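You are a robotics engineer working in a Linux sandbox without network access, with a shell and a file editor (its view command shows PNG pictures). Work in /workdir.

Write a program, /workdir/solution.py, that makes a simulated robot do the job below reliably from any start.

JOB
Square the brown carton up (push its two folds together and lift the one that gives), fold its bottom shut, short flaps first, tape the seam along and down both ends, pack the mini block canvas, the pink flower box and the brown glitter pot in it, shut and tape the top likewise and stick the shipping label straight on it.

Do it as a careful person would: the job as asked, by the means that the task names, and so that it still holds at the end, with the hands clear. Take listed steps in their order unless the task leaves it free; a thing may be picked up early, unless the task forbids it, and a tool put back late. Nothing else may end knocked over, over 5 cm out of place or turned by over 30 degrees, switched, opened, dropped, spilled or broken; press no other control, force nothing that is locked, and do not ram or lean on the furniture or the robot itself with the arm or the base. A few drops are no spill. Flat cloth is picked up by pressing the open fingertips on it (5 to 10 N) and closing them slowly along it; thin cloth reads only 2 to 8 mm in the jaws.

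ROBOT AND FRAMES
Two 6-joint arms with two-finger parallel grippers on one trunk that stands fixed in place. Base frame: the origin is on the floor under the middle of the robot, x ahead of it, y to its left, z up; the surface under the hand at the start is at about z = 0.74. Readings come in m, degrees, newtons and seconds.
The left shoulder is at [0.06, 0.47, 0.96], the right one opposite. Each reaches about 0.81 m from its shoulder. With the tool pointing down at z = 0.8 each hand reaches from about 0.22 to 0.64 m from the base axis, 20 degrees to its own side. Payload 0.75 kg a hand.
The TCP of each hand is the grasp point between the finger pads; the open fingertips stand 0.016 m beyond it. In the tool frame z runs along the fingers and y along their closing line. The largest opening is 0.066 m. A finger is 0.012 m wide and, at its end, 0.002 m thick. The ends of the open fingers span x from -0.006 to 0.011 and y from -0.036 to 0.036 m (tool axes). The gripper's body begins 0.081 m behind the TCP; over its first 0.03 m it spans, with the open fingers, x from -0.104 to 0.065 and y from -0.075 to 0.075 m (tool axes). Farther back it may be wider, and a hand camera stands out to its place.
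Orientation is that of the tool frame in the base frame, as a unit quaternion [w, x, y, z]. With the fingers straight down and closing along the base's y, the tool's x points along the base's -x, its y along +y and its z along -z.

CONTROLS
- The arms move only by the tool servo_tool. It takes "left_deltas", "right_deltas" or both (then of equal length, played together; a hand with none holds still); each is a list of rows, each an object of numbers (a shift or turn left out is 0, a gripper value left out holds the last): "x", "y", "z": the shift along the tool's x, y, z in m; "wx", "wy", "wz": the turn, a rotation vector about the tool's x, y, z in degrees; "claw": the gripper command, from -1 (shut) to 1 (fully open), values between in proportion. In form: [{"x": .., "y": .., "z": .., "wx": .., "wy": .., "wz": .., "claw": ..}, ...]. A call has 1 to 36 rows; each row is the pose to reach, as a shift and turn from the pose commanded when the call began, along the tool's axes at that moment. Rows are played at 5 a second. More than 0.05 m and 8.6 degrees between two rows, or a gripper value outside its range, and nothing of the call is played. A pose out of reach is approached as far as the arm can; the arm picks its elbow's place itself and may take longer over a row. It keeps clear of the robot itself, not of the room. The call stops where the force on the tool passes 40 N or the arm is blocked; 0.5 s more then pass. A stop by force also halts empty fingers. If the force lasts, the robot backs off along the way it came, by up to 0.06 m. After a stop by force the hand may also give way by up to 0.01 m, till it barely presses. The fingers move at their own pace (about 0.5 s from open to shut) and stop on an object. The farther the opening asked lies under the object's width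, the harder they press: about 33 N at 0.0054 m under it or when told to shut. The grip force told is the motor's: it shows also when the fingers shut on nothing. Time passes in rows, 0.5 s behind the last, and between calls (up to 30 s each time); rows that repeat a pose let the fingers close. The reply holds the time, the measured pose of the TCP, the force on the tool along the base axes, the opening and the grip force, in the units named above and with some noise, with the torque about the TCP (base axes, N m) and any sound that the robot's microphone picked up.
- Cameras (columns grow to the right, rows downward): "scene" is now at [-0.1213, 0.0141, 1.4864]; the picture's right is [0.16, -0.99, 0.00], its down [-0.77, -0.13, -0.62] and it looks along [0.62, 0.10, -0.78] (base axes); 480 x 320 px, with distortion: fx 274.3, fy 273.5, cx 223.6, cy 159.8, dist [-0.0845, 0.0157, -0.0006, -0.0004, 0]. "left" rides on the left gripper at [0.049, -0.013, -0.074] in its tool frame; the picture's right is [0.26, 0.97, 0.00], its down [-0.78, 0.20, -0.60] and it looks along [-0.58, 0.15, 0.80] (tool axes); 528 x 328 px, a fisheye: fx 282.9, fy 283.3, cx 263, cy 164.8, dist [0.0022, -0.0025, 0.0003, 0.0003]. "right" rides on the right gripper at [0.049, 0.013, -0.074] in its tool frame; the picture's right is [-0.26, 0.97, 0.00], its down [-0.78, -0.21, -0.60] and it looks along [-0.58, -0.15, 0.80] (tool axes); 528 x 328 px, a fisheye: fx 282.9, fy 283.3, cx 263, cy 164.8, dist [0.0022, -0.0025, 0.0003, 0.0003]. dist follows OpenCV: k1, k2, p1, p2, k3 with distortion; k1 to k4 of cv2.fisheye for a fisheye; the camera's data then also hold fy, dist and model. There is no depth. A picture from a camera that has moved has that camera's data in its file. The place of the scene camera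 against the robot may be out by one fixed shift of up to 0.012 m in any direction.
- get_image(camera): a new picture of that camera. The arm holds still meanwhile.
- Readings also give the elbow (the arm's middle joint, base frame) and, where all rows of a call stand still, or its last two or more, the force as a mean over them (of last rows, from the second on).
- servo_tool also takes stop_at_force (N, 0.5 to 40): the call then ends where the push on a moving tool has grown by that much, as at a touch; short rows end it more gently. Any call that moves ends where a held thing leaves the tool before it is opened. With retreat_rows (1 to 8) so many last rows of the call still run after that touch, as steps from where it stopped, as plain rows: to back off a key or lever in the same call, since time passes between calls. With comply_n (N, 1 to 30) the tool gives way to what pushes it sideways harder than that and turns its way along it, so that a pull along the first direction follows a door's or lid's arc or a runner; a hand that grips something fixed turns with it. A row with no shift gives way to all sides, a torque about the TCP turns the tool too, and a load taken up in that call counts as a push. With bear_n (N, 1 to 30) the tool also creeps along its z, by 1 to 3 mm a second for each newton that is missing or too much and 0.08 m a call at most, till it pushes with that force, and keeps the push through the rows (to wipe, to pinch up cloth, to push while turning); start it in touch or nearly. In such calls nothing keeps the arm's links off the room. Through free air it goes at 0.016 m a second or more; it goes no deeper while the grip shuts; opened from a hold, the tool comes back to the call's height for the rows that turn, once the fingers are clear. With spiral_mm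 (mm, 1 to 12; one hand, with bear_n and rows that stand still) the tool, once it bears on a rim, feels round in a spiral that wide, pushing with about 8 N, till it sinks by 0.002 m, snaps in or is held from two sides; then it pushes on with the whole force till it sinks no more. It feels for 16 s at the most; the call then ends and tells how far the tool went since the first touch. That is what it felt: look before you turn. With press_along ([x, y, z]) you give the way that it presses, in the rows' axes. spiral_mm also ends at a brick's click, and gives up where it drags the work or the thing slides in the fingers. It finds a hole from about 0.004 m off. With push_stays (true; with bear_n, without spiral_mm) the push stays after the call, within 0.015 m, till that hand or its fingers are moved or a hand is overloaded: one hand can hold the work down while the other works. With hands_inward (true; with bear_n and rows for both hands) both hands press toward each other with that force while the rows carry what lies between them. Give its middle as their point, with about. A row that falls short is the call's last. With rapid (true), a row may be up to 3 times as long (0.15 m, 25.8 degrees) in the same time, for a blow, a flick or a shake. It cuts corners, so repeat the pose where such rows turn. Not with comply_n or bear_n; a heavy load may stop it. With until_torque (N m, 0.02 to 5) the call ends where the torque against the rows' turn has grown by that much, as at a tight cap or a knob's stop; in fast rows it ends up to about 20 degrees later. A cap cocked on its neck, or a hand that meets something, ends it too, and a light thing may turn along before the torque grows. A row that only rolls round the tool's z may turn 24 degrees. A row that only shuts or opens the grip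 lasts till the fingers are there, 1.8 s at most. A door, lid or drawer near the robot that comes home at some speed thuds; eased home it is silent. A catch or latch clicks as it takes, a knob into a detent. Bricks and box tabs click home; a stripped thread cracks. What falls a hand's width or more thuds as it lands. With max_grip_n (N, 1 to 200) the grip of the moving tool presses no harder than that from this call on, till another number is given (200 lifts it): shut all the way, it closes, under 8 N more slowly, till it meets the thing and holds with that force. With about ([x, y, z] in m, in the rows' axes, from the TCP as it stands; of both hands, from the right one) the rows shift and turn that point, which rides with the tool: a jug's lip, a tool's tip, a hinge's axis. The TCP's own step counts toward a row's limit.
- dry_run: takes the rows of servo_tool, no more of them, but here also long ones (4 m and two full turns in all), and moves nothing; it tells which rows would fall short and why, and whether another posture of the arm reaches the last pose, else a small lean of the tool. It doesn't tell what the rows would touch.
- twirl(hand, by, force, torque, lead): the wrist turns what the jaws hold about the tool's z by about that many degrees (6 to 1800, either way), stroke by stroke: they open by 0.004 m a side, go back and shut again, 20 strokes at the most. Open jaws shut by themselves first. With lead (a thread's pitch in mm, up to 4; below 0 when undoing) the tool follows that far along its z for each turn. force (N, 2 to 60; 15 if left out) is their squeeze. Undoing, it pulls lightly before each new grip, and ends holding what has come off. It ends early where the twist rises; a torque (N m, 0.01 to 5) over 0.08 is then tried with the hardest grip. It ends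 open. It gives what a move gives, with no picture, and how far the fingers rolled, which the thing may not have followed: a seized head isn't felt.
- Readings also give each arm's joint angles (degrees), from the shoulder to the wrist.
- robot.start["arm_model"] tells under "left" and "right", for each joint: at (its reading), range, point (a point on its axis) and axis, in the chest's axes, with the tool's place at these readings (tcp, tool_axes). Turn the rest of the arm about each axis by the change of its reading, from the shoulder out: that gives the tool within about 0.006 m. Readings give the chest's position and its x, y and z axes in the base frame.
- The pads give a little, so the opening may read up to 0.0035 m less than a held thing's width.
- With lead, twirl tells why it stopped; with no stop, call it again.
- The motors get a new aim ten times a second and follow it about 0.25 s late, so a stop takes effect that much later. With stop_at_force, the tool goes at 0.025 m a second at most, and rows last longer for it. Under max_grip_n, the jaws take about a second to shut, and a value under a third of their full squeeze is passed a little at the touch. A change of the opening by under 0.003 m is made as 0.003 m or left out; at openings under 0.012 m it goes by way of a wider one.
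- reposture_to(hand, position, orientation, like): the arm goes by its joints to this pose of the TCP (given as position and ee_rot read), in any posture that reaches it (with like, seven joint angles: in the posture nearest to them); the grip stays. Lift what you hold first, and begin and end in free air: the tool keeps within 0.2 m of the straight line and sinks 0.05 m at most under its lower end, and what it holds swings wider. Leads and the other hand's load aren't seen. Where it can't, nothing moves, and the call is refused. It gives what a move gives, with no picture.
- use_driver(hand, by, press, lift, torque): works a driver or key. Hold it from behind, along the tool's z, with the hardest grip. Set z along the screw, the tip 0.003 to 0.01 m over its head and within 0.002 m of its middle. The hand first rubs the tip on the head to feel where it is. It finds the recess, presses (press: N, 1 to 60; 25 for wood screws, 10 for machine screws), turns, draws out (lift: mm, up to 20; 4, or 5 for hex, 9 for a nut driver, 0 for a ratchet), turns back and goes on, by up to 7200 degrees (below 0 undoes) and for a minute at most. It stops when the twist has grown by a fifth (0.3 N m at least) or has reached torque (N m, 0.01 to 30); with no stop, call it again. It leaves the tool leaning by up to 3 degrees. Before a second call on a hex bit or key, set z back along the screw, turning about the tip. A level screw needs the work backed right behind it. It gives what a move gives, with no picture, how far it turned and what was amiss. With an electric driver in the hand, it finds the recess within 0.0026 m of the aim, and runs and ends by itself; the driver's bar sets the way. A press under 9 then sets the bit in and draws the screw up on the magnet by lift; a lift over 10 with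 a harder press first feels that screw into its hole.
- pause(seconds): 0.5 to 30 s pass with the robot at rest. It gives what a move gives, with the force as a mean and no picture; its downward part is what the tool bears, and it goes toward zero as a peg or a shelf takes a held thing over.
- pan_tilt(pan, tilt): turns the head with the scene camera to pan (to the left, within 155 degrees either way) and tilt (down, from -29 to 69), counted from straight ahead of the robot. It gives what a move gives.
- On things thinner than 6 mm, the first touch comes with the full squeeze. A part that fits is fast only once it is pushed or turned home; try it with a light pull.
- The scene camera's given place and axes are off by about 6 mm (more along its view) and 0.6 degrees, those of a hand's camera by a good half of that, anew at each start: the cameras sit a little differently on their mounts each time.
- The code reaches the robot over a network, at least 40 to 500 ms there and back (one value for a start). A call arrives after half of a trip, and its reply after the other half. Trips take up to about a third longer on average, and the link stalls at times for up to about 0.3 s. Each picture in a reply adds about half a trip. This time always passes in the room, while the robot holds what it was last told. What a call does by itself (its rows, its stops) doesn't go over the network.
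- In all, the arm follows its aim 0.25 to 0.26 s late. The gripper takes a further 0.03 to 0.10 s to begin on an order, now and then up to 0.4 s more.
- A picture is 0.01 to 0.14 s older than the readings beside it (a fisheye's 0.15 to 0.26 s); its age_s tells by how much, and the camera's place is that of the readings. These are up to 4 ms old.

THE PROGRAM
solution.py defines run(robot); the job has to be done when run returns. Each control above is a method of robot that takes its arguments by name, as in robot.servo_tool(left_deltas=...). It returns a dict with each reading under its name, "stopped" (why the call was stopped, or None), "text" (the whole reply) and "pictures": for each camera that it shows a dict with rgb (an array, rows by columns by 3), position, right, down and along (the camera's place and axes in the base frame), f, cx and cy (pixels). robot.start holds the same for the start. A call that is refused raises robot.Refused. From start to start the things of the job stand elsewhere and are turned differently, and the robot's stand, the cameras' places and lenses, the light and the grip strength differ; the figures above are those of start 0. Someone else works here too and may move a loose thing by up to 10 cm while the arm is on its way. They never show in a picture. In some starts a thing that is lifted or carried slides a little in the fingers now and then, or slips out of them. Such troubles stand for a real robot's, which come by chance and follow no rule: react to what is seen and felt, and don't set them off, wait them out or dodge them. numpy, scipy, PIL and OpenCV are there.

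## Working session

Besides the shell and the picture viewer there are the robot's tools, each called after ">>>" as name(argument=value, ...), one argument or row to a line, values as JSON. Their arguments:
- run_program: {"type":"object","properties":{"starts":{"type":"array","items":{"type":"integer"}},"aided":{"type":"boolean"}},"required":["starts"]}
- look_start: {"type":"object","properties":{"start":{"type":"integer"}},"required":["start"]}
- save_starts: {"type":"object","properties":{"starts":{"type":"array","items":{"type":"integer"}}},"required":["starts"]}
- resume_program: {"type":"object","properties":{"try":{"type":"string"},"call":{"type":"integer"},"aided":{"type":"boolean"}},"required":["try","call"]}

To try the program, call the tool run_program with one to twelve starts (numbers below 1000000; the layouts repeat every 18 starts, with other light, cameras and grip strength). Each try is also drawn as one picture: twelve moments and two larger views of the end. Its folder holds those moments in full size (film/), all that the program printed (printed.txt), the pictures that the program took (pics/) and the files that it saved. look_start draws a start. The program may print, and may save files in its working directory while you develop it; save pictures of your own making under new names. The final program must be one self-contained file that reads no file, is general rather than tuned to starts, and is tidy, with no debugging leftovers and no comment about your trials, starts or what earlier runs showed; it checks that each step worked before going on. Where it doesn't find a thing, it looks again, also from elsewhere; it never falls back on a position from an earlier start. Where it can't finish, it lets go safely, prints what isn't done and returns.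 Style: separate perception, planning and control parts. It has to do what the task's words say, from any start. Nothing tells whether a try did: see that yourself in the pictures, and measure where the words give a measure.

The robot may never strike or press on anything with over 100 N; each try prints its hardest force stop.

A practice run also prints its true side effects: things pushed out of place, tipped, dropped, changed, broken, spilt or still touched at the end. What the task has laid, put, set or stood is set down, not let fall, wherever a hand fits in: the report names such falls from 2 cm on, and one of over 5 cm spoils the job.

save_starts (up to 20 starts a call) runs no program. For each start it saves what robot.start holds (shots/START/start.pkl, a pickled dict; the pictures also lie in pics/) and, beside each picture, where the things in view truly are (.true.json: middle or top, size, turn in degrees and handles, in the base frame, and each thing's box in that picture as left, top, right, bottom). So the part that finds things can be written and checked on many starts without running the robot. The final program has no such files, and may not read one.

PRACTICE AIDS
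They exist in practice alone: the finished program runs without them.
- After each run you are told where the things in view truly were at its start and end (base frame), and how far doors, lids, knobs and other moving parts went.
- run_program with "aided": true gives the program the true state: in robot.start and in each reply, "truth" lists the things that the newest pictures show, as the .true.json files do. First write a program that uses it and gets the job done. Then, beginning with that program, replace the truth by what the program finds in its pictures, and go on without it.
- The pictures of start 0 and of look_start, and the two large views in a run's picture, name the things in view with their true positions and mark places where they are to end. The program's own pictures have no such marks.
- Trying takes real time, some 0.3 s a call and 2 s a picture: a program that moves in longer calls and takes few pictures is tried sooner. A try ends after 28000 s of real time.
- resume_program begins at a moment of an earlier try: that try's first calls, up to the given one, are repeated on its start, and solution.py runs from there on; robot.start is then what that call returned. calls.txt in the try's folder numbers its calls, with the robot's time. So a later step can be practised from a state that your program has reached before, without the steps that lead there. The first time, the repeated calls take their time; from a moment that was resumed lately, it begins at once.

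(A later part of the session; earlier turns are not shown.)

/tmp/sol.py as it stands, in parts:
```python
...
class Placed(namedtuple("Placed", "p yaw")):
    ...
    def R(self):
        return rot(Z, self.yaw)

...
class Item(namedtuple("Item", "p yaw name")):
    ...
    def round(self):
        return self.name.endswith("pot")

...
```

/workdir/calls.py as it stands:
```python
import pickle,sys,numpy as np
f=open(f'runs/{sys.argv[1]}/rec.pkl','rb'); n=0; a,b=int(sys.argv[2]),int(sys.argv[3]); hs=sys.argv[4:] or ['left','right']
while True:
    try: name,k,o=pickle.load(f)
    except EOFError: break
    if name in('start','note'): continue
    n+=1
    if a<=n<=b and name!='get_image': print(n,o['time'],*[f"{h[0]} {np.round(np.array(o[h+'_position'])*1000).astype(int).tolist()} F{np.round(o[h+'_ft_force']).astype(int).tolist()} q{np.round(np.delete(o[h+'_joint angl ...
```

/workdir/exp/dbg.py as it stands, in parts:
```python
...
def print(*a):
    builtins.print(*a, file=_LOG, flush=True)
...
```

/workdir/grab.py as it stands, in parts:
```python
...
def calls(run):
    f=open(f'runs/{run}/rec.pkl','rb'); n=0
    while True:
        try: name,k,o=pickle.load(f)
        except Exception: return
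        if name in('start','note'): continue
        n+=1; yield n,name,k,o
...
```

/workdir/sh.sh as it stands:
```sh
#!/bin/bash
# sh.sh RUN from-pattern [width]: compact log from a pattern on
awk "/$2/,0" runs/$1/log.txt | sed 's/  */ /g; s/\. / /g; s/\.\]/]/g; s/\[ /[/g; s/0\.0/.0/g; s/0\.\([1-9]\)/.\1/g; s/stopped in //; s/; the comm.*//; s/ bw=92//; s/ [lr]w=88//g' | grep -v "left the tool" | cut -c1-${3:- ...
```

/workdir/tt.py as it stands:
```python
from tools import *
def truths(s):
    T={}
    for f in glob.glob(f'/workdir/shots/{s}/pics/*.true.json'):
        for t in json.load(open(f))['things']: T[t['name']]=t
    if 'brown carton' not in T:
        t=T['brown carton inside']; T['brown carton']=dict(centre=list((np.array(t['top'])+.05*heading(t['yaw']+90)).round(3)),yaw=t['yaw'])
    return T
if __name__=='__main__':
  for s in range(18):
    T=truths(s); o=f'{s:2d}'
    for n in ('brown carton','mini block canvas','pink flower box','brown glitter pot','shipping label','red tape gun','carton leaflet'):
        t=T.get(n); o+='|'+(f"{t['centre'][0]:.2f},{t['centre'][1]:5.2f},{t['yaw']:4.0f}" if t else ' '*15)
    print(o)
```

```bash
cd /workdir; ./sh.sh 107_start8 "look_round" 200 | head -50
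```

```text
== look_round t=0 n=0
 see n=5 eaflet [.668 -.167] 0 s.59
 see n=6 carton [.438 -.175] 125 s.85 err[-5 22 0] 1
 see n=49 carton [.437 -.174] 125 s.85 err[-5 24 0] 1
 see n=50 eaflet [.673 -.194] -0 s.60
 see n=50 pe gun [.472 -.478] 7 s.66 err[-6 -3 0] 0
 see n=50 label [.59 .139] 25 s.84 err[-5 -5 0] -1
 see n=50 canvas [.374 .073] 15 s.60 err[-4 -2 0] 0
 see n=50 er box [.363 .195] 32 s.73 err[-3 -4 0] -0
 see n=50 er pot [.48 .055] 0 s.76 err[-6 -3 0] 0
== square t=99 n=50
 see n=51 carton [.439 -.202] 124 s.87 err[-3 -5 0] -0
 see n=52 canvas [.374 .073] 15 s.59 err[-4 -2 0] 0
 see n=53 er box [.363 .195] 33 s.73 err[-3 -4 0] 1
 see n=54 er pot [.481 .055] 0 s.76 err[-5 -3 0] 0
 see n=55 canvas [.374 .073] 14 s.59 err[-4 -2 0] -1
 see n=57 canvas* [.375 .072] 15 s.65 err[-3 -3 0] -0
 see n=64 canvas [.319 .089] 15 s.60 err[-4 -2 0] -0
 see n=67 canvas* [.32 .088] 15 s.54 err[-3 -3 0] -0
 see n=77 er pot [.481 .055] 0 s.76 err[-5 -3 0] 0
 see n=79 er pot* [.483 .054] 0 s.80 err[-3 -4 0] 0
 choose 1.0 [0] 0s
 see n=89 carton [.439 -.202] 124 s.88 err[-4 -4 0] -0
 see n=91 carton [.439 -.201] 124 s.72 err[-4 -4 0] 0
 see n=96 carton [.429 -.154] 107 s.91 err[-3 -4 0] -0
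 see n=97 carton [.429 -.154] 107 s.92 err[-2 -4 0] -0
 see n=98 canvas [.456 .242] -240 s.53 err[-4 -4 0] -1
 see n=99 er box [.364 .196] 31 s.73 err[-2 -3 0] -1
 see n=100 er pot [.338 .283] -60 s.77 err[-2 -4 0] 0
 choose 1.0 [0] 0s
 see n=101 carton [.429 -.154] 107 s.92 err[-2 -4 0] -0
 see n=103 carton [.429 -.154] 107 s.79 err[-2 -4 0] -0
 see n=108 carton [.422 -.15 ] 107 s.90 err[-3 -3 0] 0
 see n=109 carton [.422 -.15 ] 107 s.90 err[-3 -3 0] 0
 see n=110 canvas [.456 .242] -241 s.53 err[-4 -4 0] -2
 see n=111 er box [.364 .196] 32 s.72 err[-2 -3 0] 0
 see n=112 er pot [.337 .283] -60 s.76 err[-3 -4 0] 0
 choose 1.0 [0] 0s
 see n=113 carton [.422 -.15 ] 107 s.90 err[-3 -3 0] 0
 see n=115 carton [.423 -.15 ] 107 s.78 err[-3 -3 0] 0
 see n=120 carton [.421 -.15 ] 107 s.89 err[-2 -3 0] 0
 see n=121 carton [.421 -.15 ] 107 s.90 err[-2 -3 0] 0
 see n=122 canvas [.456 .242] -241 s.54 err[-4 -4 0] -2
 see n=123 er box [.364 .196] 33 s.74 err[-2 -3 0] 1
 see n=124 er pot [.337 .283] -60 s.77 err[-3 -4 0] 0
 choose 1.0 [0] 0s
 see n=125 carton [.421 -.15 ] 107 s.90 err[-2 -3 0] 0
 see n=127 carton [.421 -.15 ] 107 s.77 err[-2 -3 0] 0
 see n=132 carton [.421 -.15 ] 107 s.89 err[-3 -3 0] 0
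 choose -1.01 [0, array([.4 , -.06, .74])] 2s
```

```bash
cd /workdir && python3 calls.py 107_start8 88 122 right | sed 's/ q\[[^]]*\]//g' | cut -c1-200; cat grab.py | head -30
```

```text
88 199.2 r [323 -502 1018] F[6 0 1] g66 
90 203.1 r [438 -188 830] F[-8 -6 3] g66 
92 205.8 r [438 -188 771] F[0 -3 20] g66 
93 208.3 r [417 -146 772] F[-1 -8 14] g65 
94 210.5 r [408 -139 870] F[1 0 -8] g66 
95 213.8 r [325 -496 1025] F[8 0 2] g66 
102 221.3 r [425 -140 832] F[-10 -9 0] g66 
104 223.9 r [427 -142 772] F[-1 -3 22] g65 
105 225.3 r [419 -146 772] F[12 5 5] g66 
106 227.5 r [408 -139 872] F[1 1 -7] g66 
107 230.9 r [326 -493 1027] F[7 -1 4] g66 
114 238.1 r [421 -137 832] F[-9 -8 1] g66 
116 241.0 r [421 -138 772] F[2 -1 21] g65 
117 242.6 r [415 -142 772] F[11 6 6] g66 
118 244.8 r [410 -142 871] F[0 0 -8] g66 
119 248.3 r [327 -498 1023] F[7 0 4] g66 
"""grab.py scale cols x0 y0 x1 y1 RUN:n[,n..] ... -> v/a.png from the pictures in rec.pkl"""
import pickle,sys,numpy as np,cv2
def calls(run):
    f=open(f'runs/{run}/rec.pkl','rb'); n=0
    while True:
        try: name,k,o=pickle.load(f)
        except Exception: return
        if name in('start','note'): continue
        n+=1; yield n,name,k,o
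if __name__=='__main__':
    sc,cols=float(sys.argv[1]),int(sys.argv[2]); x0,y0,x1,y1=map(int,sys.argv[3:7]); ims=[]
    for a in sys.argv[7:]:
        run,ns=a.split(':'); want=[range(int(v.split('-')[0]),int(v.split('-')[-1])+1) for v in ns.split(',')]
        for n,name,k,o in calls(run):
            if name=='get_image' and any(n in w for w in want):
                im=np.array(o['pictures'][k['camera']]['rgb'])
                im=cv2.resize(im[y0:y1,x0:x1] if k['camera']=='scene' else im,(int((x1-x0)*sc),int((y1-y0)*sc)),interpolation=cv2.INTER_CUBIC)
                ims.append(cv2.putText(im.copy(),f'{run[:3]}/{run[9:]} {n}',(2,12),0,.4,(255,255,0),1))
    ims+=[ims[0]*0]*(-len(ims)%cols)
    cv2.imwrite('v/a.png',np.vstack([np.hstack(ims[i:i+cols]) for i in range(0,len(ims),cols)])[...,::-1])
```

```bash
cd /workdir && python3 grab.py 1.3 2 0 0 480 320 107_start8:89,96,103,108 && echo ok
```

```text
ok
```

View /workdir/v/a.png

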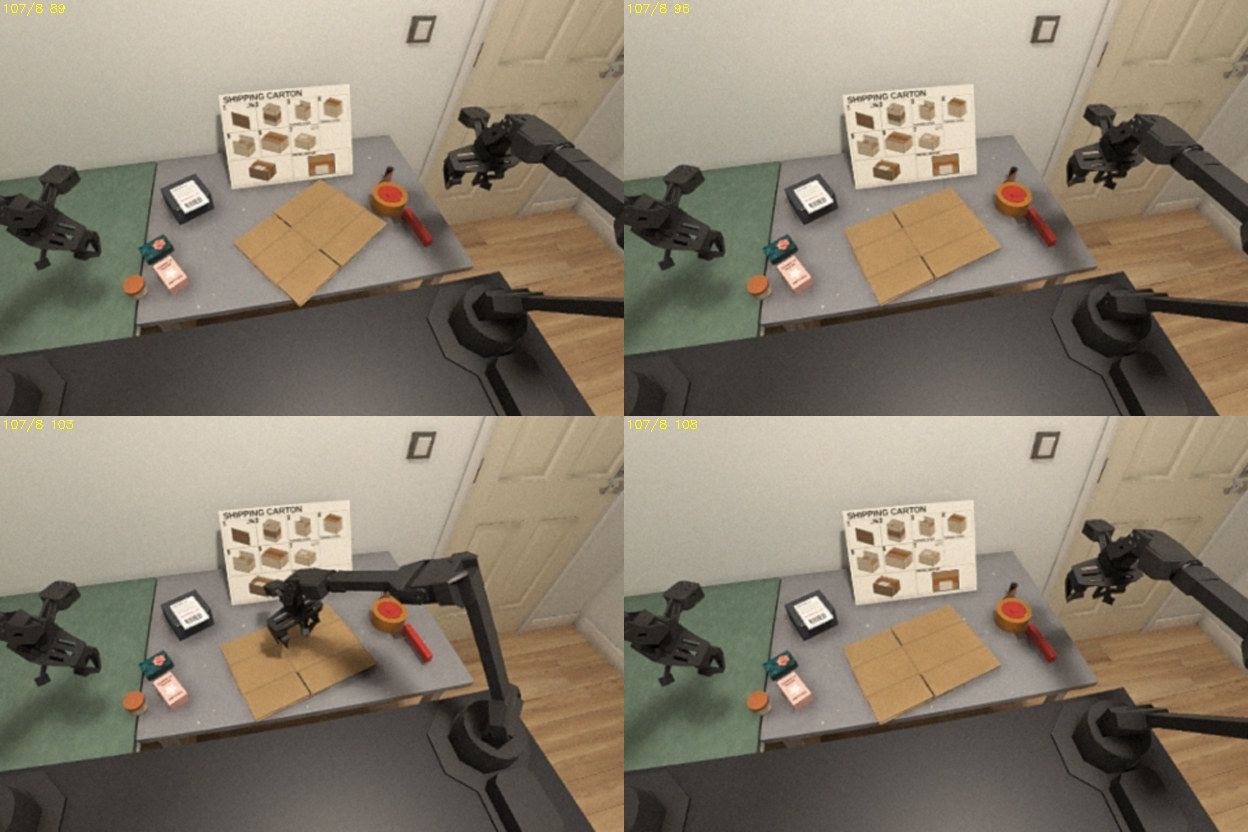

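```bash
cd /workdir && cat src/bot.py && sed -n 1,140p src/things.py
```

```text
# ======================================================================================
# Control
# ======================================================================================

# Stops that a move may go on after: words in their reason, and how often.
SPRINGING, STRAINING = ("left the tool", 12), ("passed its limit|blocked", 2)


class Bot:
    """Moves the hands through true poses in the base frame, making up for the give, sag and friction of the joints."""
    GIVE = vec(0.8, 0.29, 0.3, 1.0, 1.3, 5.4)  # degrees for each N m
    SAG = vec(0, 0.156, 0.12, 0.6, 0.45, 0)
    FRICTION = vec(0.17, 0.08, 0.33, 0.15, 0.17, 0.12)  # degrees
    LOADED_FRICTION = vec(0, 0.1, 0, 0, 0, 0)
    LEAD = 5.8  # degrees that a command may lie beyond its joint, well short of where the arm counts as blocked

    def __init__(self, robot):
        self.robot = robot
        self.now = dict(robot.start)
        self.plain = {hand: Arm(hand) for hand in HANDS}  # the arms as the robot takes them to be
        self.arms = dict(self.plain)
        self.heard = ""
        self.command, self.goal, self.slide, self.push, self.burden = {}, {}, {}, {}, {}
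        for hand in HANDS:
            self.bear(hand)
            self.resync(hand)

    def bear(self, hand, weight=0.0, centre=ZERO, contact=ZERO):
        """Tells what the hand holds: its weight, its centre and the point that pushes (tool axes)."""
        self.burden[hand] = weight, centre, contact

    def readings(self, hand):
        """The joint readings, made finer by the reading of the tool's pose."""
        near = vec(*self.now[hand + "_joint angles"])[[0, 1, 3, 4, 5, 6]]
        w, x, y, z = self.now[hand + "_ee_rot"]
        q = self.plain[hand].ik(vec(*self.now[hand + "_position"]), Rotation.from_quat([x, y, z, w]).as_matrix(), near)
        return q if np.abs(q - near).max() < 0.5 else near

    def where(self, hand):
        return Pose(*self.arms[hand].fk(self.readings(hand) + self.arms[hand].offset))

    def posture(self, hand):
        """The true joint angles that the arm aims at."""
        return self.goal[hand] + self.arms[hand].offset

    def aim(self, hand):
        return Pose(*self.arms[hand].fk(self.posture(hand)), None, self.push[hand])

    def gap(self, hand):
        return self.now[hand + "_finger_gap"]

    def listen(self):
        """What was heard since the last time of asking."""
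        heard, self.heard = self.heard, ""
        return heard

    def resync(self, hand):
        """Works out the commanded joint angles from the readings and the load on the motors."""
        arm, q = self.arms[hand], self.readings(hand)
        _, _, points, axes = arm.chain(q)
        load = np.r_[np.cross(axes, points[3] - points)[:3] @ self.now[hand + "_ft_force"],
                     axes[3:] @ self.now[hand + "_ft_torque"]]
        self.command[hand] = q - self.GIVE * load - self.SAG * arm.weight(q)
        self.goal[hand], self.slide[hand], self.push[hand] = q, np.zeros(6), ZERO

    def commands(self, hand, rows):
        """For each row: the joint command, its goal, the way that the joints slide and the push."""
        arm, last, slide, out = self.arms[hand], self.goal[hand], self.slide[hand], []
        held, centre, contact = self.burden[hand]
        for q, _, push in rows:
            q = q - arm.offset
            p, R, points, axes = arm.chain(q)
            effort = np.cross(axes, p + R @ contact - points) @ push
            effort *= self.LEAD / max(self.LEAD, np.abs(self.GIVE * effort).max())
            effort += np.cross(axes, p + R @ centre - points) @ Z * held
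            weight = arm.weight(q)
            slide, last = np.clip(slide + (q - last) / 0.2, -1, 1), q
            friction = slide * (self.FRICTION + self.LOADED_FRICTION * abs(weight))
            out.append((q - self.SAG * weight + self.GIVE * effort + friction, q, slide, push))
        return out

    def call(self, name, **arguments):
        try:
            reply = getattr(self.robot, name)(**arguments)
        except self.robot.Refused as refusal:
            raise Trouble(f"the robot refused {name}: {refusal}") from refusal
        self.heard += "".join(line for line in reply["text"].splitlines() if line.startswith("heard"))
        self.now.update(reply)

    def picture(self, camera):
        self.call("get_image", camera=camera)
        return View(self.now["pictures"][camera], self.readings(camera) if camera in HANDS else None)

    @staticmethod
    def delta(origin, pose, gap):
        values = np.r_[origin[1].T @ (pose[0] - origin[0]), np.degrees(rotvec(origin[1].T @ pose[1]))]
        row = dict(zip(("x", "y", "z", "wx", "wy", "wz"), map(float, values)))
        return row if gap is None else dict(row, claw=float(np.clip(2 * gap / OPEN - 1, -1, 1)))

    def play(self, rows, despite=("", 0), **options):
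        """rows: for each hand a list of (true joint angles, gap, push). Returns why it stopped, or None."""
        commands = {hand: self.commands(hand, r) for hand, r in rows.items()}
        poses = {hand: [self.plain[hand].fk(c[0]) for c in commands[hand]] for hand in rows}
        total, i, escapes = max(map(len, rows.values())), 0, 0
        while i < total:
            origin = {hand: self.plain[hand].fk(self.command[hand]) for hand in rows}
            deltas, served, j = {hand: [] for hand in rows}, [], i
            while j < total and len(served) < 30:
                if j > i and any(angle_between(origin[hand][1], poses[hand][j][1]) > 115 for hand in rows):
                    break
                legs = {hand: (poses[hand][j - 1] if j > i else origin[hand], poses[hand][j]) for hand in rows}
                n = max(pieces(a, b, 0.049, 8.4) for a, b in legs.values())
                for hand, (a, b) in legs.items():
                    deltas[hand] += [self.delta(origin[hand], between(a, b, (k + 1) / n), rows[hand][j][1]) for k in range(n)]
                served += [j] * n
                j += 1
            self.call("servo_tool", **{hand + "_deltas": d for hand, d in deltas.items()}, **options)
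            why = self.now["stopped"] or ("a row fell short" if "out of reach" in self.now["text"] else None)
            if why:
                self.restart(rows)
                escape = re.search(rf"row (\d+).*({despite[0]})", why)
                if not escape or escapes == despite[1]:
                    return why
                i, escapes = min(served[int(escape[1]) - 1] + 1, total - 1), escapes + 1
                continue
            for hand in rows:
                self.command[hand], self.goal[hand], self.slide[hand], self.push[hand] = commands[hand][j - 1]
            i = j
        return None

    def restart(self, moving):
        """A stop makes both arms go slack; one that was only pressing on something presses again."""
        pressing = {hand: [(self.posture(hand), None, self.push[hand])] * 3 for hand in HANDS
                    if hand not in moving and self.push[hand].any()}
        for hand in HANDS if self.now["stopped"] else moving:
            self.resync(hand)
        if pressing:
            self.play(pressing)

    def move(self, step=0.027, turn=6.0, hold=0, despite=("", 0), **ways):
        """ways: for each hand a pose or a list of poses, joined by straight lines; the hands keep in step."""
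        ways = {hand: [self.aim(hand)] + (way if isinstance(way, list) else [way]) for hand, way in ways.items()}
        rows = {hand: [] for hand in ways}
        last = {hand: self.posture(hand) for hand in ways}
        for k in range(1, max(map(len, ways.values()))):
            n = max(max(pieces(w[k - 1], w[k], step, turn), math.ceil(np.linalg.norm(w[k].push - w[k - 1].push) / 3))
                    for w in ways.values())
            t, dt = 0.0, 1 / n
            while t < 1 - 1e-6:
                u = min(t + dt, 1.0)
                q = {hand: self.arms[hand].ik(*between(w[k - 1], w[k], u), last[hand]) for hand, w in ways.items()}
                if max(np.abs(q[hand] - last[hand]).max() for hand in ways) > 10 and dt > 0.1 / n:
                    dt /= 2
                    continue
                for hand, w in ways.items():
                    if self.arms[hand].margin(q[hand]) < min(-2, self.arms[hand].margin(last[hand]) - 0.1):
                        raise Trouble(f"the {hand} hand does not reach {np.round(w[k].p, 2)}")
                    rows[hand].append((q[hand], w[k].gap, w[k - 1].push * (1 - u) + w[k].push * u))
                last, t, dt = q, u, min(2 * dt, 1 / n)
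        return self.play({hand: r + r[-1:] * hold for hand, r in rows.items()}, despite)

    def shift(self, hand, *offsets, **pace):
        return self.move(**{hand: [shifted(self.aim(hand), by) for by in offsets]}, **pace)

    def grip(self, hand, gap, rows=3, force=200):
        return self.play({hand: [(self.posture(hand), gap, self.push[hand])] * rows}, STRAINING, max_grip_n=force)

    def travel(self, hand, stops, gap, pace=1.0, hold=2):
        """Goes by the joints through the given postures."""
        stops = [self.posture(hand)] + list(stops)
        rows = []
        for start, end in zip(stops, stops[1:]):
            line = joint_line(start, end)
            poses = [self.arms[hand].fk(q) for q in line]
            cost = [max(0.01, np.linalg.norm(b[0] - a[0]) / 0.04, np.abs(dq).max() / 8, angle_between(a[1], b[1]) / 7.5)
                    for a, b, dq in zip(poses, poses[1:], np.diff(line, axis=0))]
            spent = np.r_[0, np.cumsum(cost)] / pace
            for mark in np.linspace(0, spent[-1], math.ceil(spent[-1]) + 1)[1:]:
                rows.append((vec(*(np.interp(mark, spent, angles) for angles in line.T)), gap, ZERO))
        why = self.play({hand: rows + rows[-1:] * hold})
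        miss = self.readings(hand) - self.goal[hand]
        if not why and np.abs(miss).max() < 3:  # in free air a miss shows that the command is not quite the one reckoned
            self.command[hand] = self.command[hand] + 0.3 * miss
        return why

    def swing_to(self, hand, q):
        """Has the robot itself take the arm to a posture, for where rows cannot lead it."""
        read = q - self.arms[hand].offset
        p, R = self.plain[hand].fk(read)
        x, y, z, w = Rotation.from_matrix(R).as_quat()
        self.call("reposture_to", hand=hand, position=p.tolist(), orientation=[w, x, y, z],
                  like=np.insert(read, 2, 0).tolist())
        self.resync(hand)
# ======================================================================================
# The things of the job
# ======================================================================================

LENGTH, WIDTH, HEIGHT, FLAP, BOARD = 0.22, 0.16, 0.111, 0.08, 0.0035
END = LENGTH / 2 + BOARD  # from the carton's middle to the outside of an end wall
FLANK = WIDTH / 2 + BOARD
LID = HEIGHT / 2 + BOARD  # ... to the outside of its shut flaps
LEGS = HEIGHT / 2 + FLAP  # ... to the edge of its open long flaps
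SHORT_HINGE, LONG_HINGE = HEIGHT / 2 - BOARD, HEIGHT / 2
CORNERS = np.array(list(itertools.product((-1.0, 1.0), repeat=3)))


def corners(block):
    return block.centre + CORNERS * block.half @ block.axes.T


def disc(centre, radius, count=20):
    turns = np.linspace(0, 2 * np.pi, count, endpoint=False)
    return centre + radius * np.column_stack([np.cos(turns), np.sin(turns), 0 * turns])


def cylinder(x, y, radius, low, high):
    return np.vstack([disc(vec(x, y, low), radius), disc(vec(x, y, high), radius)])


class Placed(namedtuple("Placed", "p yaw")):
    """Where a thing stands and how it is turned."""

    @property
    def R(self):
        return rot(Z, self.yaw)

    def at(self, points):
        return self.p + np.asarray(points, float) @ self.R.T

    def nudged(self, x):
        return Placed(self.p + vec(x[0], x[1], 0), self.yaw + x[2])


class Carton(namedtuple("Carton", "p axes angle flaps")):
    """The carton as a tube with flaps.

    Its axes point to the left end wall, to the back wall and to the top. The angle is that between
    the front wall and the left one: nearly 0 when it is flat. Flaps maps (end, kind) to the degrees
    that the two of a pair are folded in, the left or back one first, with end 1 for the top and -1 for the bottom.
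    """
    colour = "card"

    @classmethod
    def resting(cls, p, yaw, up, angle=90.0, flaps=None):
        """On the table, with the back wall up (up: "back" or "front") or an end up ("top" or "bottom")."""
        flaps = flaps or {(end, kind): (0, 0) for end in (1, -1) for kind in ("short", "long")}
        a = heading(yaw)
        n = {"back": Z, "front": -Z, "top": np.cross(Z, a), "bottom": np.cross(a, Z)}[up]
        down = {"top": -1, "bottom": 1}.get(up)
        rise = WIDTH / 2 * sin(angle) + BOARD if down is None else LID if min(flaps[down, "long"]) > 45 else LEGS
        return cls(at_height(p, TABLE + rise), np.column_stack([a, n, np.cross(a, n)]), angle, flaps)

    @property
    def along(self):
        return self.axes[:, 0]

    @property
    def yaw(self):
        return bearing(self.along)

    @property
    def up(self):
        """Which of its sides is up."""
        n, u = self.axes[2, 1:]
        return ("back" if n > 0 else "front") if abs(n) > abs(u) else ("top" if u > 0 else "bottom")

    @property
    def fold(self):
        """The middle of the left fold, on which it lies when its back is up."""
        return at_height(self.p + self.along * (LENGTH + WIDTH * cos(self.angle)) / 2, TABLE)

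    @classmethod
    def opened(cls, fold, yaw, angle):
        """Lying on its front wall with its left fold there."""
        return cls.resting(fold - heading(yaw) * (LENGTH + WIDTH * cos(angle)) / 2, yaw, "back", angle)

    @property
    def upper(self):
        return 1 if self.up == "top" else -1

    def folded(self, kind, *degrees):
        return self._replace(flaps={**self.flaps, (self.upper, kind): degrees})

    def nudged(self, x):
        """Shifted by x[:2], turned by x[2] and with its angle changed by x[3], if that is given."""
        return Carton.resting(self.p + vec(x[0], x[1], 0), self.yaw + x[2], self.up,
                              self.angle + (x[3] if len(x) > 3 else 0), self.flaps)

    def at(self, s, n, z):
        """A point of the standing carton: along its seam, across it away from the robot, and above its middle."""
        return self.p + self.along * s + np.cross(self.along, Z) * n + Z * z

    def walls(self):
        """For each wall: its kind, which of the two it is, its middle, its direction, its outward normal and its length."""
        a, n, _ = self.axes.T
        slant, out = n * sin(self.angle) - a * cos(self.angle), a * sin(self.angle) + n * cos(self.angle)
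        for which, s in enumerate((1, -1)):
            yield "long", which, self.p + slant * s * WIDTH / 2 + n * s * BOARD / 2, a, n * s, LENGTH
            yield "short", which, self.p + a * s * LENGTH / 2 + out * s * BOARD / 2, slant, out * s, WIDTH

    def panels(self):
        u, blocks = self.axes[:, 2], []
        for kind, which, middle, way, out, length in self.walls():
            hinge = LONG_HINGE if kind == "long" else SHORT_HINGE
            blocks.append(Block(middle, np.column_stack([way, out, u]), vec(length / 2 + BOARD / 2, BOARD / 2, hinge)))
            for end in (1, -1):
                fold = self.flaps[end, kind][which]
                reach, face = u * end * cos(fold) - out * sin(fold), out * cos(fold) + u * end * sin(fold)
                blocks.append(Block(middle + u * end * hinge + reach * FLAP / 2, np.column_stack([way, face, reach]),
                                    vec(length / 2 - 0.003, BOARD / 2, FLAP / 2)))
        return blocks

    def solids(self):
        return [corners(block) for block in self.panels()]

    def blocks(self):
        local = (np.vstack(self.solids()) - self.p) @ self.axes
        return [Block.spanning(local.min(0), local.max(0)).placed(self.p, self.axes)]


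class Flat(Placed):
    """The flat carton, by the middle of its outline on the table; its x axis points to the left fold."""
    FOLD, CREASE, HIGH, LOW = (LENGTH + WIDTH) / 2, (LENGTH - WIDTH) / 2, 0.0128, 0.0073
    colour, angle = "card", 0.0

    @property
    def fold(self):
        return self.at((self.FOLD, 0, 0))

    def nudged(self, x):
        return Flat(*super().nudged(x))

    def solids(self):
```

```bash
cd /workdir && cat > t_drag.py <<'E'
import sys,numpy as np
from grab import calls
from scipy.spatial.transform import Rotation
run=sys.argv[1]; want=[int(a) for a in sys.argv[2:]]
for n,name,k,o in calls(run):
    if n in want and name=='servo_tool':
        w,x,y,z=o['right_ee_rot']; R=Rotation.from_quat([x,y,z,w]).as_matrix()
        print(n,'F',np.round(R.T@o['right_ft_force'],1),'T',np.round(R.T@o['right_ft_torque'],2),'yaw',round(np.degrees(np.arctan2(R[1,1],R[0,1])),1),'y.z',round(np.degrees(R[2,1]),1))
E
python3 t_drag.py 107_start8 90 92 93 94 102 104 105 106 114 116 117 118; cat t_st.py
```

```text
90 F [10.1  1.4 -3. ] T [-0.03  0.36 -0.05] yaw 134.9 y.z 2.1
92 F [  1.1  -1.7 -20.6] T [-0.76  0.54 -0.06] yaw 135.3 y.z 1.8
93 F [  1.3  -6.6 -14.9] T [-0.21  0.2  -0.17] yaw 96.5 y.z 3.2
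94 F [-1.1 -0.2  7.7] T [-0.2  -0.22  0.02] yaw 97.0 y.z 3.2
102 F [13.1 -3.1 -1.1] T [-0.05 -0.29 -0.04] yaw 118.0 y.z 2.9
104 F [  1.6  -0.8 -22.3] T [-0.47  0.45 -0.25] yaw 117.9 y.z 2.9
105 F [-13.2   2.3  -4.4] T [ 0.02  0.35 -0.02] yaw 104.6 y.z 3.2
106 F [-0.7  0.1  6.9] T [-0.13 -0.27  0.01] yaw 106.0 y.z 3.2
114 F [11.7 -3.  -1.2] T [-0.18 -0.32  0.02] yaw 118.4 y.z 3.1
116 F [ -1.6  -1.1 -21.2] T [-0.59  0.49 -0.14] yaw 118.3 y.z 2.9
117 F [-12.1   2.9  -5.1] T [-0.14  0.4   0.05] yaw 105.2 y.z 3.0
118 F [-0.2 -0.5  7.8] T [-0.11 -0.25  0.06] yaw 105.9 y.z 3.3
import pickle,os,sys
os.system('cd /workdir; cat src/base.py src/things.py src/sight.py src/route.py src/ways.py src/bot.py src/job.py > /tmp/sol.py'); sys.path.insert(0,'/tmp')
from sol import *
import sol as S
np.set_printoptions(precision=3,suppress=True,linewidth=200)
def load(run,tag):
    d=pickle.load(open(f'/workdir/runs/{run}/state_{tag}.pkl','rb'))
    W={n:getattr(S,v[1])(*v[2]) for n,v in d['vars']['things'].items()}
    pl=Planner({h:Arm(h,e) for h,e in d['arms'].items()})
    for n,t in W.items():
        if n in d['obst']: pl.things[n]=t.blocks()
    return W,pl
def why(pl,plan,ignore=(),hands=HANDS):
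    o=''
    for h,P in joined(plan).items():
        if h not in hands: continue
        t=pl.track(h,P); J=np.array(t.joints); a=pl.arms[h]
        m=np.minimum(J-a.offset-a.LOW,a.HIGH-J+a.offset); i,k=np.unravel_index(m.argmin(),m.shape)
        c={n:[pl.clearance(h,[q],P[0].gap or .02,[m for m in pl.things if m!=n]) for q in J] for n in pl.things if n not in ignore}; n=min(c,key=lambda n:min(c[n]))
        o+=f' | {h[0]} m{t.margin:.0f} j{k}={J[i,k]:.0f}@{i/len(J):.2f} c{min(c[n])*1000:.0f} {n[-6:]}@{np.argmin(c[n])/len(J):.2f}'
    return o
```

```bash
cd /workdir && cat t_room.py && timeout 560 python3 t_room.py 0 1 2 3 4 5 6 7 8 9 10 11 12 13 14 15 16 17 2>&1 | cut -c1-170
```

```text
import tt,time,sys
from t_mask import *
GUNS={0:(.53,-.47,0),2:(.535,-.43,2),3:(.42,-.56,9),4:(.514,-.611,10),5:(.45,-.487,15),6:(.472,-.401,4),7:(.476,-.485,6),8:(.477,-.476,7),9:(.468,-.511,8)}
class Fake(Job):
    def __init__(s,k):
        s.planner=Planner({h:Arm(h) for h in HANDS}); s.things={}; T=tt.truths(k); t=T['brown carton']; s.o=''
        s.note(CARTON,Flat(at_height(np.array(t['centre'])+.08*heading(t['yaw']),TABLE),t['yaw']+180))
        g=T.get('red tape gun'); g=(*g['centre'][:2],g['yaw']) if g else GUNS.get(k,(.48,t['centre'][1]-.41,8)); s.note(GUN,Gun.lying(vec(*g[:2],0),g[2]))
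        for n in ITEMS: s.note(n,Item(at_height(T[n]['centre'],TABLE),T[n]['yaw']+90,n))
        l=T.get('shipping label'); 
        if l: s.note(LABEL,Label(vec(*l['centre']),l['yaw']+90))
    def find(s,n,*a,**k): return s.things[n]
    def move_item(s,h,n,places):
        v,(g,*how)=moving(s.planner,h,s.things[n],places); s.note(n,g); s.o+=f' {n[-3:]}>{g.p[0]*100:.0f},{g.p[1]*100:.0f}'+(f'({v:.1f})' if v<.5 else '')
    def drag_carton(s,g):
        v,_=s.planner.best([(l/100,l) for l in (0,6,12)],lambda l:dragging(s.carton,g,l),(CARTON,'table')); s.note(CARTON,g); s.o+=f' D{g.p[0]*100:.0f},{g.p[1]*100:.0f},{g.yaw}'+(f'({v:.1f})' if v<.5 else '')
for k in map(int,sys.argv[1:]):
    j=Fake(k); t0=time.time()
    try: j.make_room()
    except Trouble as e: j.o+=str(e)
    v,a=j.planner.best([(abs(sp)*3+i/10,sp,SQUARING_GOAL+by) for sp in (0,.02,-.02,.035,-.035) for i,by in enumerate((ZERO,Y*.015,-X*.015))],lambda *h:squaring(j.carton,*h),('table',CARTON))
    print(k,j.o,f'sq{v:.1f} {time.time()-t0:.0f}s',flush=True)
0  vas>38,32 D39,-19,86 sq1.0 7s
1  pot>42,20 vas>46,28 sq1.0 7s
2  D43,-11,86 sq1.0 3s
3  pot>42,24 sq0.0 14s
4  vas>34,16 pot>42,24 D43,-23,95 sq1.0 9s
5  vas>46,24 pot>34,28 D39,-17,86 sq1.0 13s
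6  sq0.9 0s
7  D39,-17,86 sq0.7 12s
8  vas>46,24 pot>34,28 D41,-15,86 sq1.0 12s
9  D39,-17,86 sq1.0 5s
10  vas>46,32 D39,-17,95 sq1.0 10s
11  pot>38,24 sq0.0 15s
12  pot>34,20 vas>38,28 D43,-23,86 sq0.9 14s
13  pot>34,24 sq0.0 14s
14  pot>34,20 D39,-17,86 sq1.0 10s
15  vas>42,20 D41,-19,86 sq1.0 12s
16  vas>46,24 pot>34,32 D39,-21,86 sq1.0 10s
17  sq0.8 1s
```

```bash
cd /workdir && ./sh.sh 107_start4 "fold_long" 170 | head -40; ./sh.sh 107_start12 "== tape" 170 | head -70
```

```text
== fold_long_flaps t=392 n=192
 see n=193 carton [.394 -.185] 93 s.85 err[-2 5 -1] -1 tilt0 lBf=96 rBf=96
 see n=194 carton [.394 -.185] 93 s.85 err[-2 5 -1] -1 tilt0 lBf=96 rBf=96
 hug bottom suit.7 1.0 [.382 -.197] 113 [6, 10] 2s
 see n=195 carton [.394 -.185] 93 s.85 err[-2 5 -1] -1 tilt0 lBf=96 rBf=96
 see n=198 carton [.394 -.185] 93 s.82 err[-2 4 -1] -1 tilt0 lBf=96 rBf=96
 recognised n=210 bottom [.381 -.202] 115 a90 err[-3 3 -1] 2 tilt0 lBf=93 rBf=96
 see n=211 carton [.381 -.201] 115 s.79 err[-3 3 -1] 1 tilt0 lBf=93 rBf=96
 see n=214 carton [.381 -.202] 115 s.62 err[-3 2 -1] 1 tilt0 lBf=93 rBf=96
 see n=224 carton [.343 -.239] 131 s.65 err[-2 2 -1] 1 tilt0 fBf=52 lBf=92 rBf=95
TROUBLE n=224 t=470 the long flaps do not give
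 recovered n=224
 see n=225 carton [.343 -.239] 131 s.65 err[-2 2 -1] 1 tilt0 fBf=52 lBf=92 rBf=95
 see n=226 carton [.343 -.239] 130 s.65 err[-2 3 -1] 1 tilt0 fBf=52 lBf=92 rBf=95
 hug bottom suit.7 .62 [.382 -.197] 113 [6, 16] 3s
 see n=227 carton [.343 -.239] 130 s.65 err[-2 2 -1] 1 tilt0 fBf=52 lBf=92 rBf=95
 see n=231 carton [.343 -.238] 130 s.56 err[-2 4 -1] 1 tilt0 fBf=52 lBf=92 rBf=95
 recognised n=243 bottom [.382 -.2 ] 114 a90 err[-3 4 -1] 1 tilt0 fBf=52 lBf=92 rBf=95
 see n=244 carton [.382 -.2 ] 114 s.72 err[-3 4 -1] 1 tilt0 fBf=52 lBf=92 rBf=95
 see n=247 carton [.381 -.202] 114 s.54 err[-4 2 -1] 1 tilt0 fBf=52 lBf=92 rBf=95
 see n=257 carton [.333 -.241] 127 s.65 err[-2 2 -1] 3 tilt0 fBf=53 lBf=92 rBf=95
TROUBLE n=257 t=549 the long flaps do not give
 recovered n=257
 see n=258 carton [.332 -.241] 127 s.65 err[-2 2 -1] 3 tilt0 fBf=53 lBf=92 rBf=95
 see n=259 carton [.333 -.24 ] 126 s.65 err[-2 2 -1] 2 tilt0 fBf=53 lBf=92 rBf=95
 hug bottom suit.7 .88 [.382 -.197] 113 [6, 13] 2s
 see n=260 carton [.333 -.24 ] 126 s.65 err[-2 2 -1] 2 tilt0 fBf=53 lBf=92 rBf=95
 see n=264 carton [.335 -.236] 123 s.57 err[0 7 -1] -1 tilt0 fBf=53 lBf=92 rBf=95
 recognised n=276 bottom [.381 -.2 ] 114 a90 err[-1 4 -1] 0 tilt0 fBf=53 lBf=92 rBf=95
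 see n=277 carton [.381 -.201] 115 s.71 err[-2 3 -1] 2 tilt0 fBf=53 lBf=92 rBf=95
 see n=280 carton [.379 -.203] 115 s.55 err[-3 2 -1] 2 tilt0 fBf=53 lBf=92 rBf=95
 see n=290 carton [.327 -.242] 126 s.65 err[-3 1 -1] 2 tilt0 fBf=53 lBf=92 rBf=95
TROUBLE n=290 t=628 the long flaps do not give
 recovered n=290
GAVE UP the long flaps do not give
== tape t=443 n=245
 see n=246 carton [.383 -.201] 116 s.81 err[3 -1 -1] 3 tilt0 bBf=48 fBf=52 lBf=96 rBf=95
 see n=247 carton [.383 -.2 ] 116 s.81 err[3 -1 -1] 3 tilt0 bBf=48 fBf=52 lBf=96 rBf=95
 see n=249 carton [.383 -.2 ] 116 s.73 err[3 -0 -1] 2 tilt0 bBf=48 fBf=52 lBf=96 rBf=95
 see n=253 pe gun [.526 -.55 ] 24 s.71 err[2 3 0] 0
 see n=255 pe gun* [.53 -.549] 25 s.72 err[6 4 0] 1
 gun slip [-3 0 1] 0 true lean 2 [-7 -1 -1]
 see n=262 carton [.384 -.198] 113 s.66 err[5 2 -1] -1 tilt0 bBf=90 fBf=90 lBf=96
 roll [-.15 -.053 76 ] -> [-149 5 -49] [-1 -0 1] 
 gun slip [-1 1 -1] 0 true lean 1 [-3 0 2]
 roll [-.15 -.053 76 ] -> [-148 2 -53] [-6 -5 -8] 
 roll [-.126 -.053 76 ] -> [-125 1 -53] [-7 -6 -8] 
 roll [-.126 -.053 76 6 ] -> [-112 4 -52] [-5 -9 -5] 
 roll [-.126 -.042 76 6 1.5 ] -> [-109 7 -39] [5 -3 -12] rip
 roll [-.126 -.03 76 6 1.5 ] -> [-107 7 -26] [4 -2 -12] 
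 roll [-.126 -.018 76 6 1.5 ] -> [-107 7 -15] [4 -2 -12] 
 roll [-.05 .012 68 2 -7 ] -> [-44 -2 9] [-3 -7 -0] snap, rip, rip
 roll [.085 .012 50 2 -6 ] -> [96 -2 6] [-2 -12 -2] rip, rip, rip, rip
 gun slip [-4 0 -1] 0 true lean 1 [-3 2 -1]
 roll [.136 -.014 30 ] -> [136 -1 -14] [-1 -18 -5] rip
 roll [.126 -.014 26 0 0 .003] -> [132 -0 -16] [0 2 -1] 
 roll [.126 -.012 26 -6 0 .006] -> [116 3 -10] [-2 -12 -4] rip
 roll [.126 -.027 26 -6 0 .006] -> [114 2 -22] [-3 6 -0] 
 roll [.126 -.04 26 -6 0 .006] -> [114 2 -35] [-2 7 -1] rip
 roll [.126 -.051 26 -6 0 .006] -> [114 3 -45] [-2 6 -0] 
 roll [.136 -.014 30 ] -> [135 -1 -10] [2 26 -5] 
 roll [.126 -.014 26 0 0 .003] -> [125 2 -14] [0 -2 -2] 
 roll [.126 -.012 26 -8.1 0 .006] -> [112 3 -7] [-2 -1 -3] rip
 roll [.126 -.027 26 -8.1 0 .006] -> [111 2 -18] [-3 7 0] 
 roll [.126 -.04 26 -8.1 0 .006] -> [110 3 -31] [-2 7 0] 
 roll [.126 -.051 26 -8.1 0 .006] -> [111 3 -44] [-3 8 0] 
 roll [.126 -.046 38 -7 0 .008] -> [106 4 -39] [-1 25 -7] 
 roll [.126 -.044 44 -7 0 .008] -> [106 4 -39] [0 24 -6] snap
 roll [-.12 .06 65 ] -> [-119 3 62] [7 8 0] 
 gun slip [-4 -0 -3] 0 true lean 2 [-6 -7 -2]
 see n=308 pe gun [.527 -.553] 25 s.71 err[2 3 0] -0
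 see n=309 carton [.383 -.201] 116 s.83 err[3 -2 -1] 2 tilt0 bBf=90 fBf=90 lBf=96
 tape [70 65 63 64 63 64 62 63 65 63 65]
 choose 1.0 [.14, .06] 0s
 tape [73 72 44 44 43 40 42 42 31 -1 0 0]
 choose 1.0 [.14, .06] 0s
 tape [24 25 21 -1 0 59 63 60 6 0 0 0]
TROUBLE n=318 t=580 the tape is not all on
 recovered n=318
 see n=319 carton [.383 -.201] 116 s.82 err[3 -2 -1] 1 tilt0 bBf=90 fBf=90 lBf=96 rBf=95
 see n=320 carton [.383 -.201] 115 s.83 err[3 -2 -1] 1 tilt0 bBf=90 fBf=90 lBf=96 rBf=95
 see n=322 carton [.384 -.199] 114 s.74 err[5 0 -1] -1 tilt0 bBf=90 fBf=90 lBf=96 rBf=95
 see n=326 pe gun [.527 -.553] 25 s.71
 see n=328 pe gun* [.531 -.552] 25 s.72 err[6 4 0] 0
 gun slip [-3 0 1] 0 true lean 2 [-6 -1 -2]
 see n=335 carton [.384 -.199] 114 s.67 err[5 1 -1] -0 tilt0 bBf=90 fBf=90 lBf=96
 roll [-.15 -.053 76 ] -> [-148 5 -48] [0 0 1] 
 gun slip [-0 1 -1] 0 true lean 2 [-1 -0 1]
 roll [-.15 -.053 76 ] -> [-149 -2 -51] [8 1 -4] 
 roll [-.126 -.053 76 ] -> [-124 -4 -52] [-6 -6 -7] 
 roll [-.126 -.053 76 6 ] -> [-112 -1 -51] [-6 -8 -7] 
 roll [-.126 -.042 76 6 1.5 ] -> [-108 2 -38] [5 -2 -8] 
 roll [-.126 -.03 76 6 1.5 ] -> [-106 3 -27] [3 -2 -11] 
 roll [-.126 -.018 76 6 1.5 ] -> [-105 3 -14] [4 -2 -10] 
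 roll [-.05 .012 68 2 -7 ] -> [-45 -5 10] [-3 -7 -1] rip, rip
 roll [.085 .012 50 2 -6 ] -> [96 -6 7] [-1 -12 -2] rip, rip, rip, rip
 gun slip [1 1 -1] 5 true lean 1 [-1 3 -2]
 roll [.136 -.014 30 ] -> [136 -6 -12] [1 -8 -3] rip
 roll [.126 -.014 26 0 0 .003] -> [128 -5 -13] [0 2 0] 
 roll [.126 -.012 26 -6 0 .006] -> [108 -1 -6] [-2 -14 -6] rip
 roll [.126 -.027 26 -6 0 .006] -> [108 0 -20] [-2 -7 -2] 
 roll [.126 -.04 26 -6 0 .006] -> [108 0 -31] [-1 4 0] 
 roll [.126 -.051 26 -6 0 .006] -> [108 0 -42] [-1 4 0] 
 roll [.136 -.014 30 ] -> [135 -6 -13] [-0 17 -7] 
 roll [.126 -.014 26 0 0 .003] -> [125 -3 -13] [-0 -0 -0] 
```

```bash
cd /workdir && for r in 107_start5 107_start10 107_start14 107_start12 106_start4 106_start6 106_start7 106_start9; do echo $r; ./sh.sh $r "== tape" 170 | grep -E "^ roll \[-\.(126|05|15) |^ tape \[" | awk '/tape \[/{c++; if(c%3==0) {print buf " ||" $0; buf=""}; next} {sub(/.*-> \[/,""); sub(/\] \[[^]]*\]/,""); buf=buf "|" $0}' | sed 's/  */ /g;s/, rip/r/g;s/rip/r/g' | cut -c1-230; done
```

```text
107_start5
|-146 5 -47 |-148 -1 -50 |-125 -4 -51 |-118 -3 -51 r|-114 1 -38 r|-114 2 -27 |-112 2 -15 r|-44 -4 13 rr || tape [84 88 84 68 69 71 74 73 9 0 -1 -1]
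|-153 -4 -51 |-152 -5 -53 |-127 -5 -53 |-115 -5 -54 r|-113 -3 -43 |-112 -2 -31 r|-110 1 -17 r|-45 -5 10 rrr || tape [86 84 65 52 47 44 41 40 36 33 34 30]
107_start10
|-148 5 -49 |-149 -2 -54 |-125 -2 -50 |-116 2 -49 r|-116 4 -39 r|-116 4 -27 |-115 4 -15 r|-45 -3 10 rrr || tape [84 87 70 64 63 63 62 60 8 -1 -1 -1]
|-150 -2 -53 |-150 -4 -56 |-127 -3 -54 |-117 -1 -54 r|-113 -0 -43 r|-112 2 -30 |-111 1 -18 r|-45 -4 8 rr || tape [83 80 67 49 43 41 39 41 35 32 33 29]
107_start14
|-149 5 -48 |-149 -2 -51 |-127 -2 -50 |-119 -1 -49 r|-116 1 -38 r|-116 1 -27 |-116 2 -15 r|-47 -6 12 rrr || tape [89 92 87 70 68 71 76 69 10 0 -2 -2]
|-152 -4 -51 |-151 -8 -53 |-131 -6 -52 |-120 -5 -52 r|-114 -4 -42 |-114 -2 -30 r|-113 -2 -17 r|-45 -6 11 rr || tape [84 84 82 51 49 43 42 41 38 34 31 31]
107_start12
|-149 5 -49 |-148 2 -53 |-125 1 -53 |-112 4 -52 |-109 7 -39 r|-107 7 -26 |-107 7 -15 |-44 -2 9 snaprr || tape [24 25 21 -1 0 59 63 60 6 0 0 0]
|-148 5 -48 |-149 -2 -51 |-124 -4 -52 |-112 -1 -51 |-108 2 -38 |-106 3 -27 |-105 3 -14 |-45 -5 10 rr || tape [24 24 18 0 -1 60 60 60 2 -1 0 -1]
|-150 -1 -49 |-150 -7 -51 |-124 -8 -52 |-112 -4 -49 |-108 -3 -38 r|-107 -3 -26 |-107 -3 -14 |-47 -10 9 snaprr || tape [23 24 9 -1 0 61 60 59 11 0 -1 -1]
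106_start4
|-150 1 -48 |-115 4 -50 |-45 0 12 r r || tape [23 25 4 -1 -1 -1 0 0 0 0 0 0]
|-148 3 -47 |-116 6 -48 r|-41 -1 13 snaprr r || tape [24 23 2 0 0 50 56 56 31 -1 -1 0]
|-149 3 -48 |-115 4 -49 r|-44 -0 12 snaprr r || tape [24 24 3 -1 0 48 56 55 35 0 0 0]
106_start6
|-149 4 -48 |-119 3 -50 r|-49 1 11 rrr r || tape [81 87 65 67 68 69 68 69 29 -1 0 -1]
|-151 -1 -53 |-115 1 -53 r|-45 -1 9 rrr r || tape [93 95 77 68 66 62 59 55 52 37 37 32]
106_start7
|-148 5 -49 |-116 3 -51 |-44 2 12 rrr || tape [79 79 59 61 60 63 64 63 0 -2 0 -1]
|-151 1 -51 |-115 1 -53 r|-44 -2 9 rrr || tape [83 78 65 49 48 46 42 42 38 35 36 32]
106_start9
|-148 7 -48 |-121 4 -51 r|-49 1 11 rrr r || tape [80 79 63 57 57 57 57 55 31 -1 -1 0]
|-149 -0 -53 |-120 0 -54 r|-46 0 9 rrr r || tape [73 73 64 44 42 40 38 38 37 33 33 32]
```

```bash
cd /workdir && cat t_gun.py | head -40; python3 t_gun.py 107_start5 107_start10 107_start14 107_start12 2>&1 | cut -c1-200
```

```text
from t_mask import *
def helds(run):
    st=pickle.load(open(f'runs/{run}/state_square.pkl','rb')); f=open(f'runs/{run}/rec.pkl','rb'); n=0; now={}; c=None; TT={}
    arms={h:Arm(h,e) for h,e in st['arms'].items()}
    while True:
        try: name,k,o=pickle.load(f)
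        except Exception: return
        if name=='note':
            if o[0]=='spot' and o[2]=='Carton': c=Carton(*o[4])
            if o[0]=='held': yield n,Shot(View(pic).moved(st['vars']['head']),st['vars']['table']['scene']),Pose(*o[2]),c,T,now,arms
            continue
        n+=name!='start'; now=dict(now,**o)
        if name=='get_image': pic=o['pictures'][k['camera']]; T={t['name']:t for t in o.get('truth') or []}
def truegun(T,P):
    g=T['red tape gun']; G=Gun.held().placed(P.p,P.R); d=np.array(g['centre'])-g['handles'][0]; d0=G.R@vec(.087,.0184,0)
    return Gun(np.array(g['centre']),rot(unit(np.cross(d0,d)),math.degrees(math.acos(min(1,unit(d0)@unit(d)))))@G.R)
if __name__=='__main__':
  for run in sys.argv[1:]:
    s=run[2:].replace('_start','/')
    for n,sh,P,c,T,now,arms in helds(run):
        if P.p[2]<.93 or P.p[1]<-.36: continue
        C,M,_=truebox(T)
        if C is None: continue
        F=np.array([c.along,np.cross(c.along,Z),Z]); G0=Gun.held().placed(P.p,P.R); G=truegun(T,P)
        e=lambda pt: np.round(F@((G.at(pt)-C)-(G0.at(pt)-c.p))*1000).astype(int)
        s+=f' | g{e(Gun.GRIP)} r{e(Gun.ROLLER)}'
    print(' '.join(s.split()).replace('[ ','[')[:150])
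7/5 | g[-3 4 2] r[3 9 2] | g[-4 8 4] r[0 6 2] | g[0 0 5] r[5 4 5] | g[-1 4 6] r[1 5 4]
7/10 | g[-1 4 -1] r[4 8 -1] | g[-1 2 0] r[2 5 -2] | g[0 -1 1] r[5 2 1] | g[-1 -4 0] r[-1 0 -1]
7/14 | g[-1 4 0] r[5 8 0] | g[-2 6 -1] r[0 8 -2] | g[2 0 3] r[7 3 2] | g[-1 2 1] r[0 4 0]
7/12 | g[-1 3 2] r[4 6 2] | g[-8 11 0] r[-6 14 -1] | g[-2 4 0] r[4 10 0] | g[-10 11 -2] r[-9 14 -2] | g[-1 3 0] r[6 6 0] | g[-9 10 -2] r[-10 12 -2]
```

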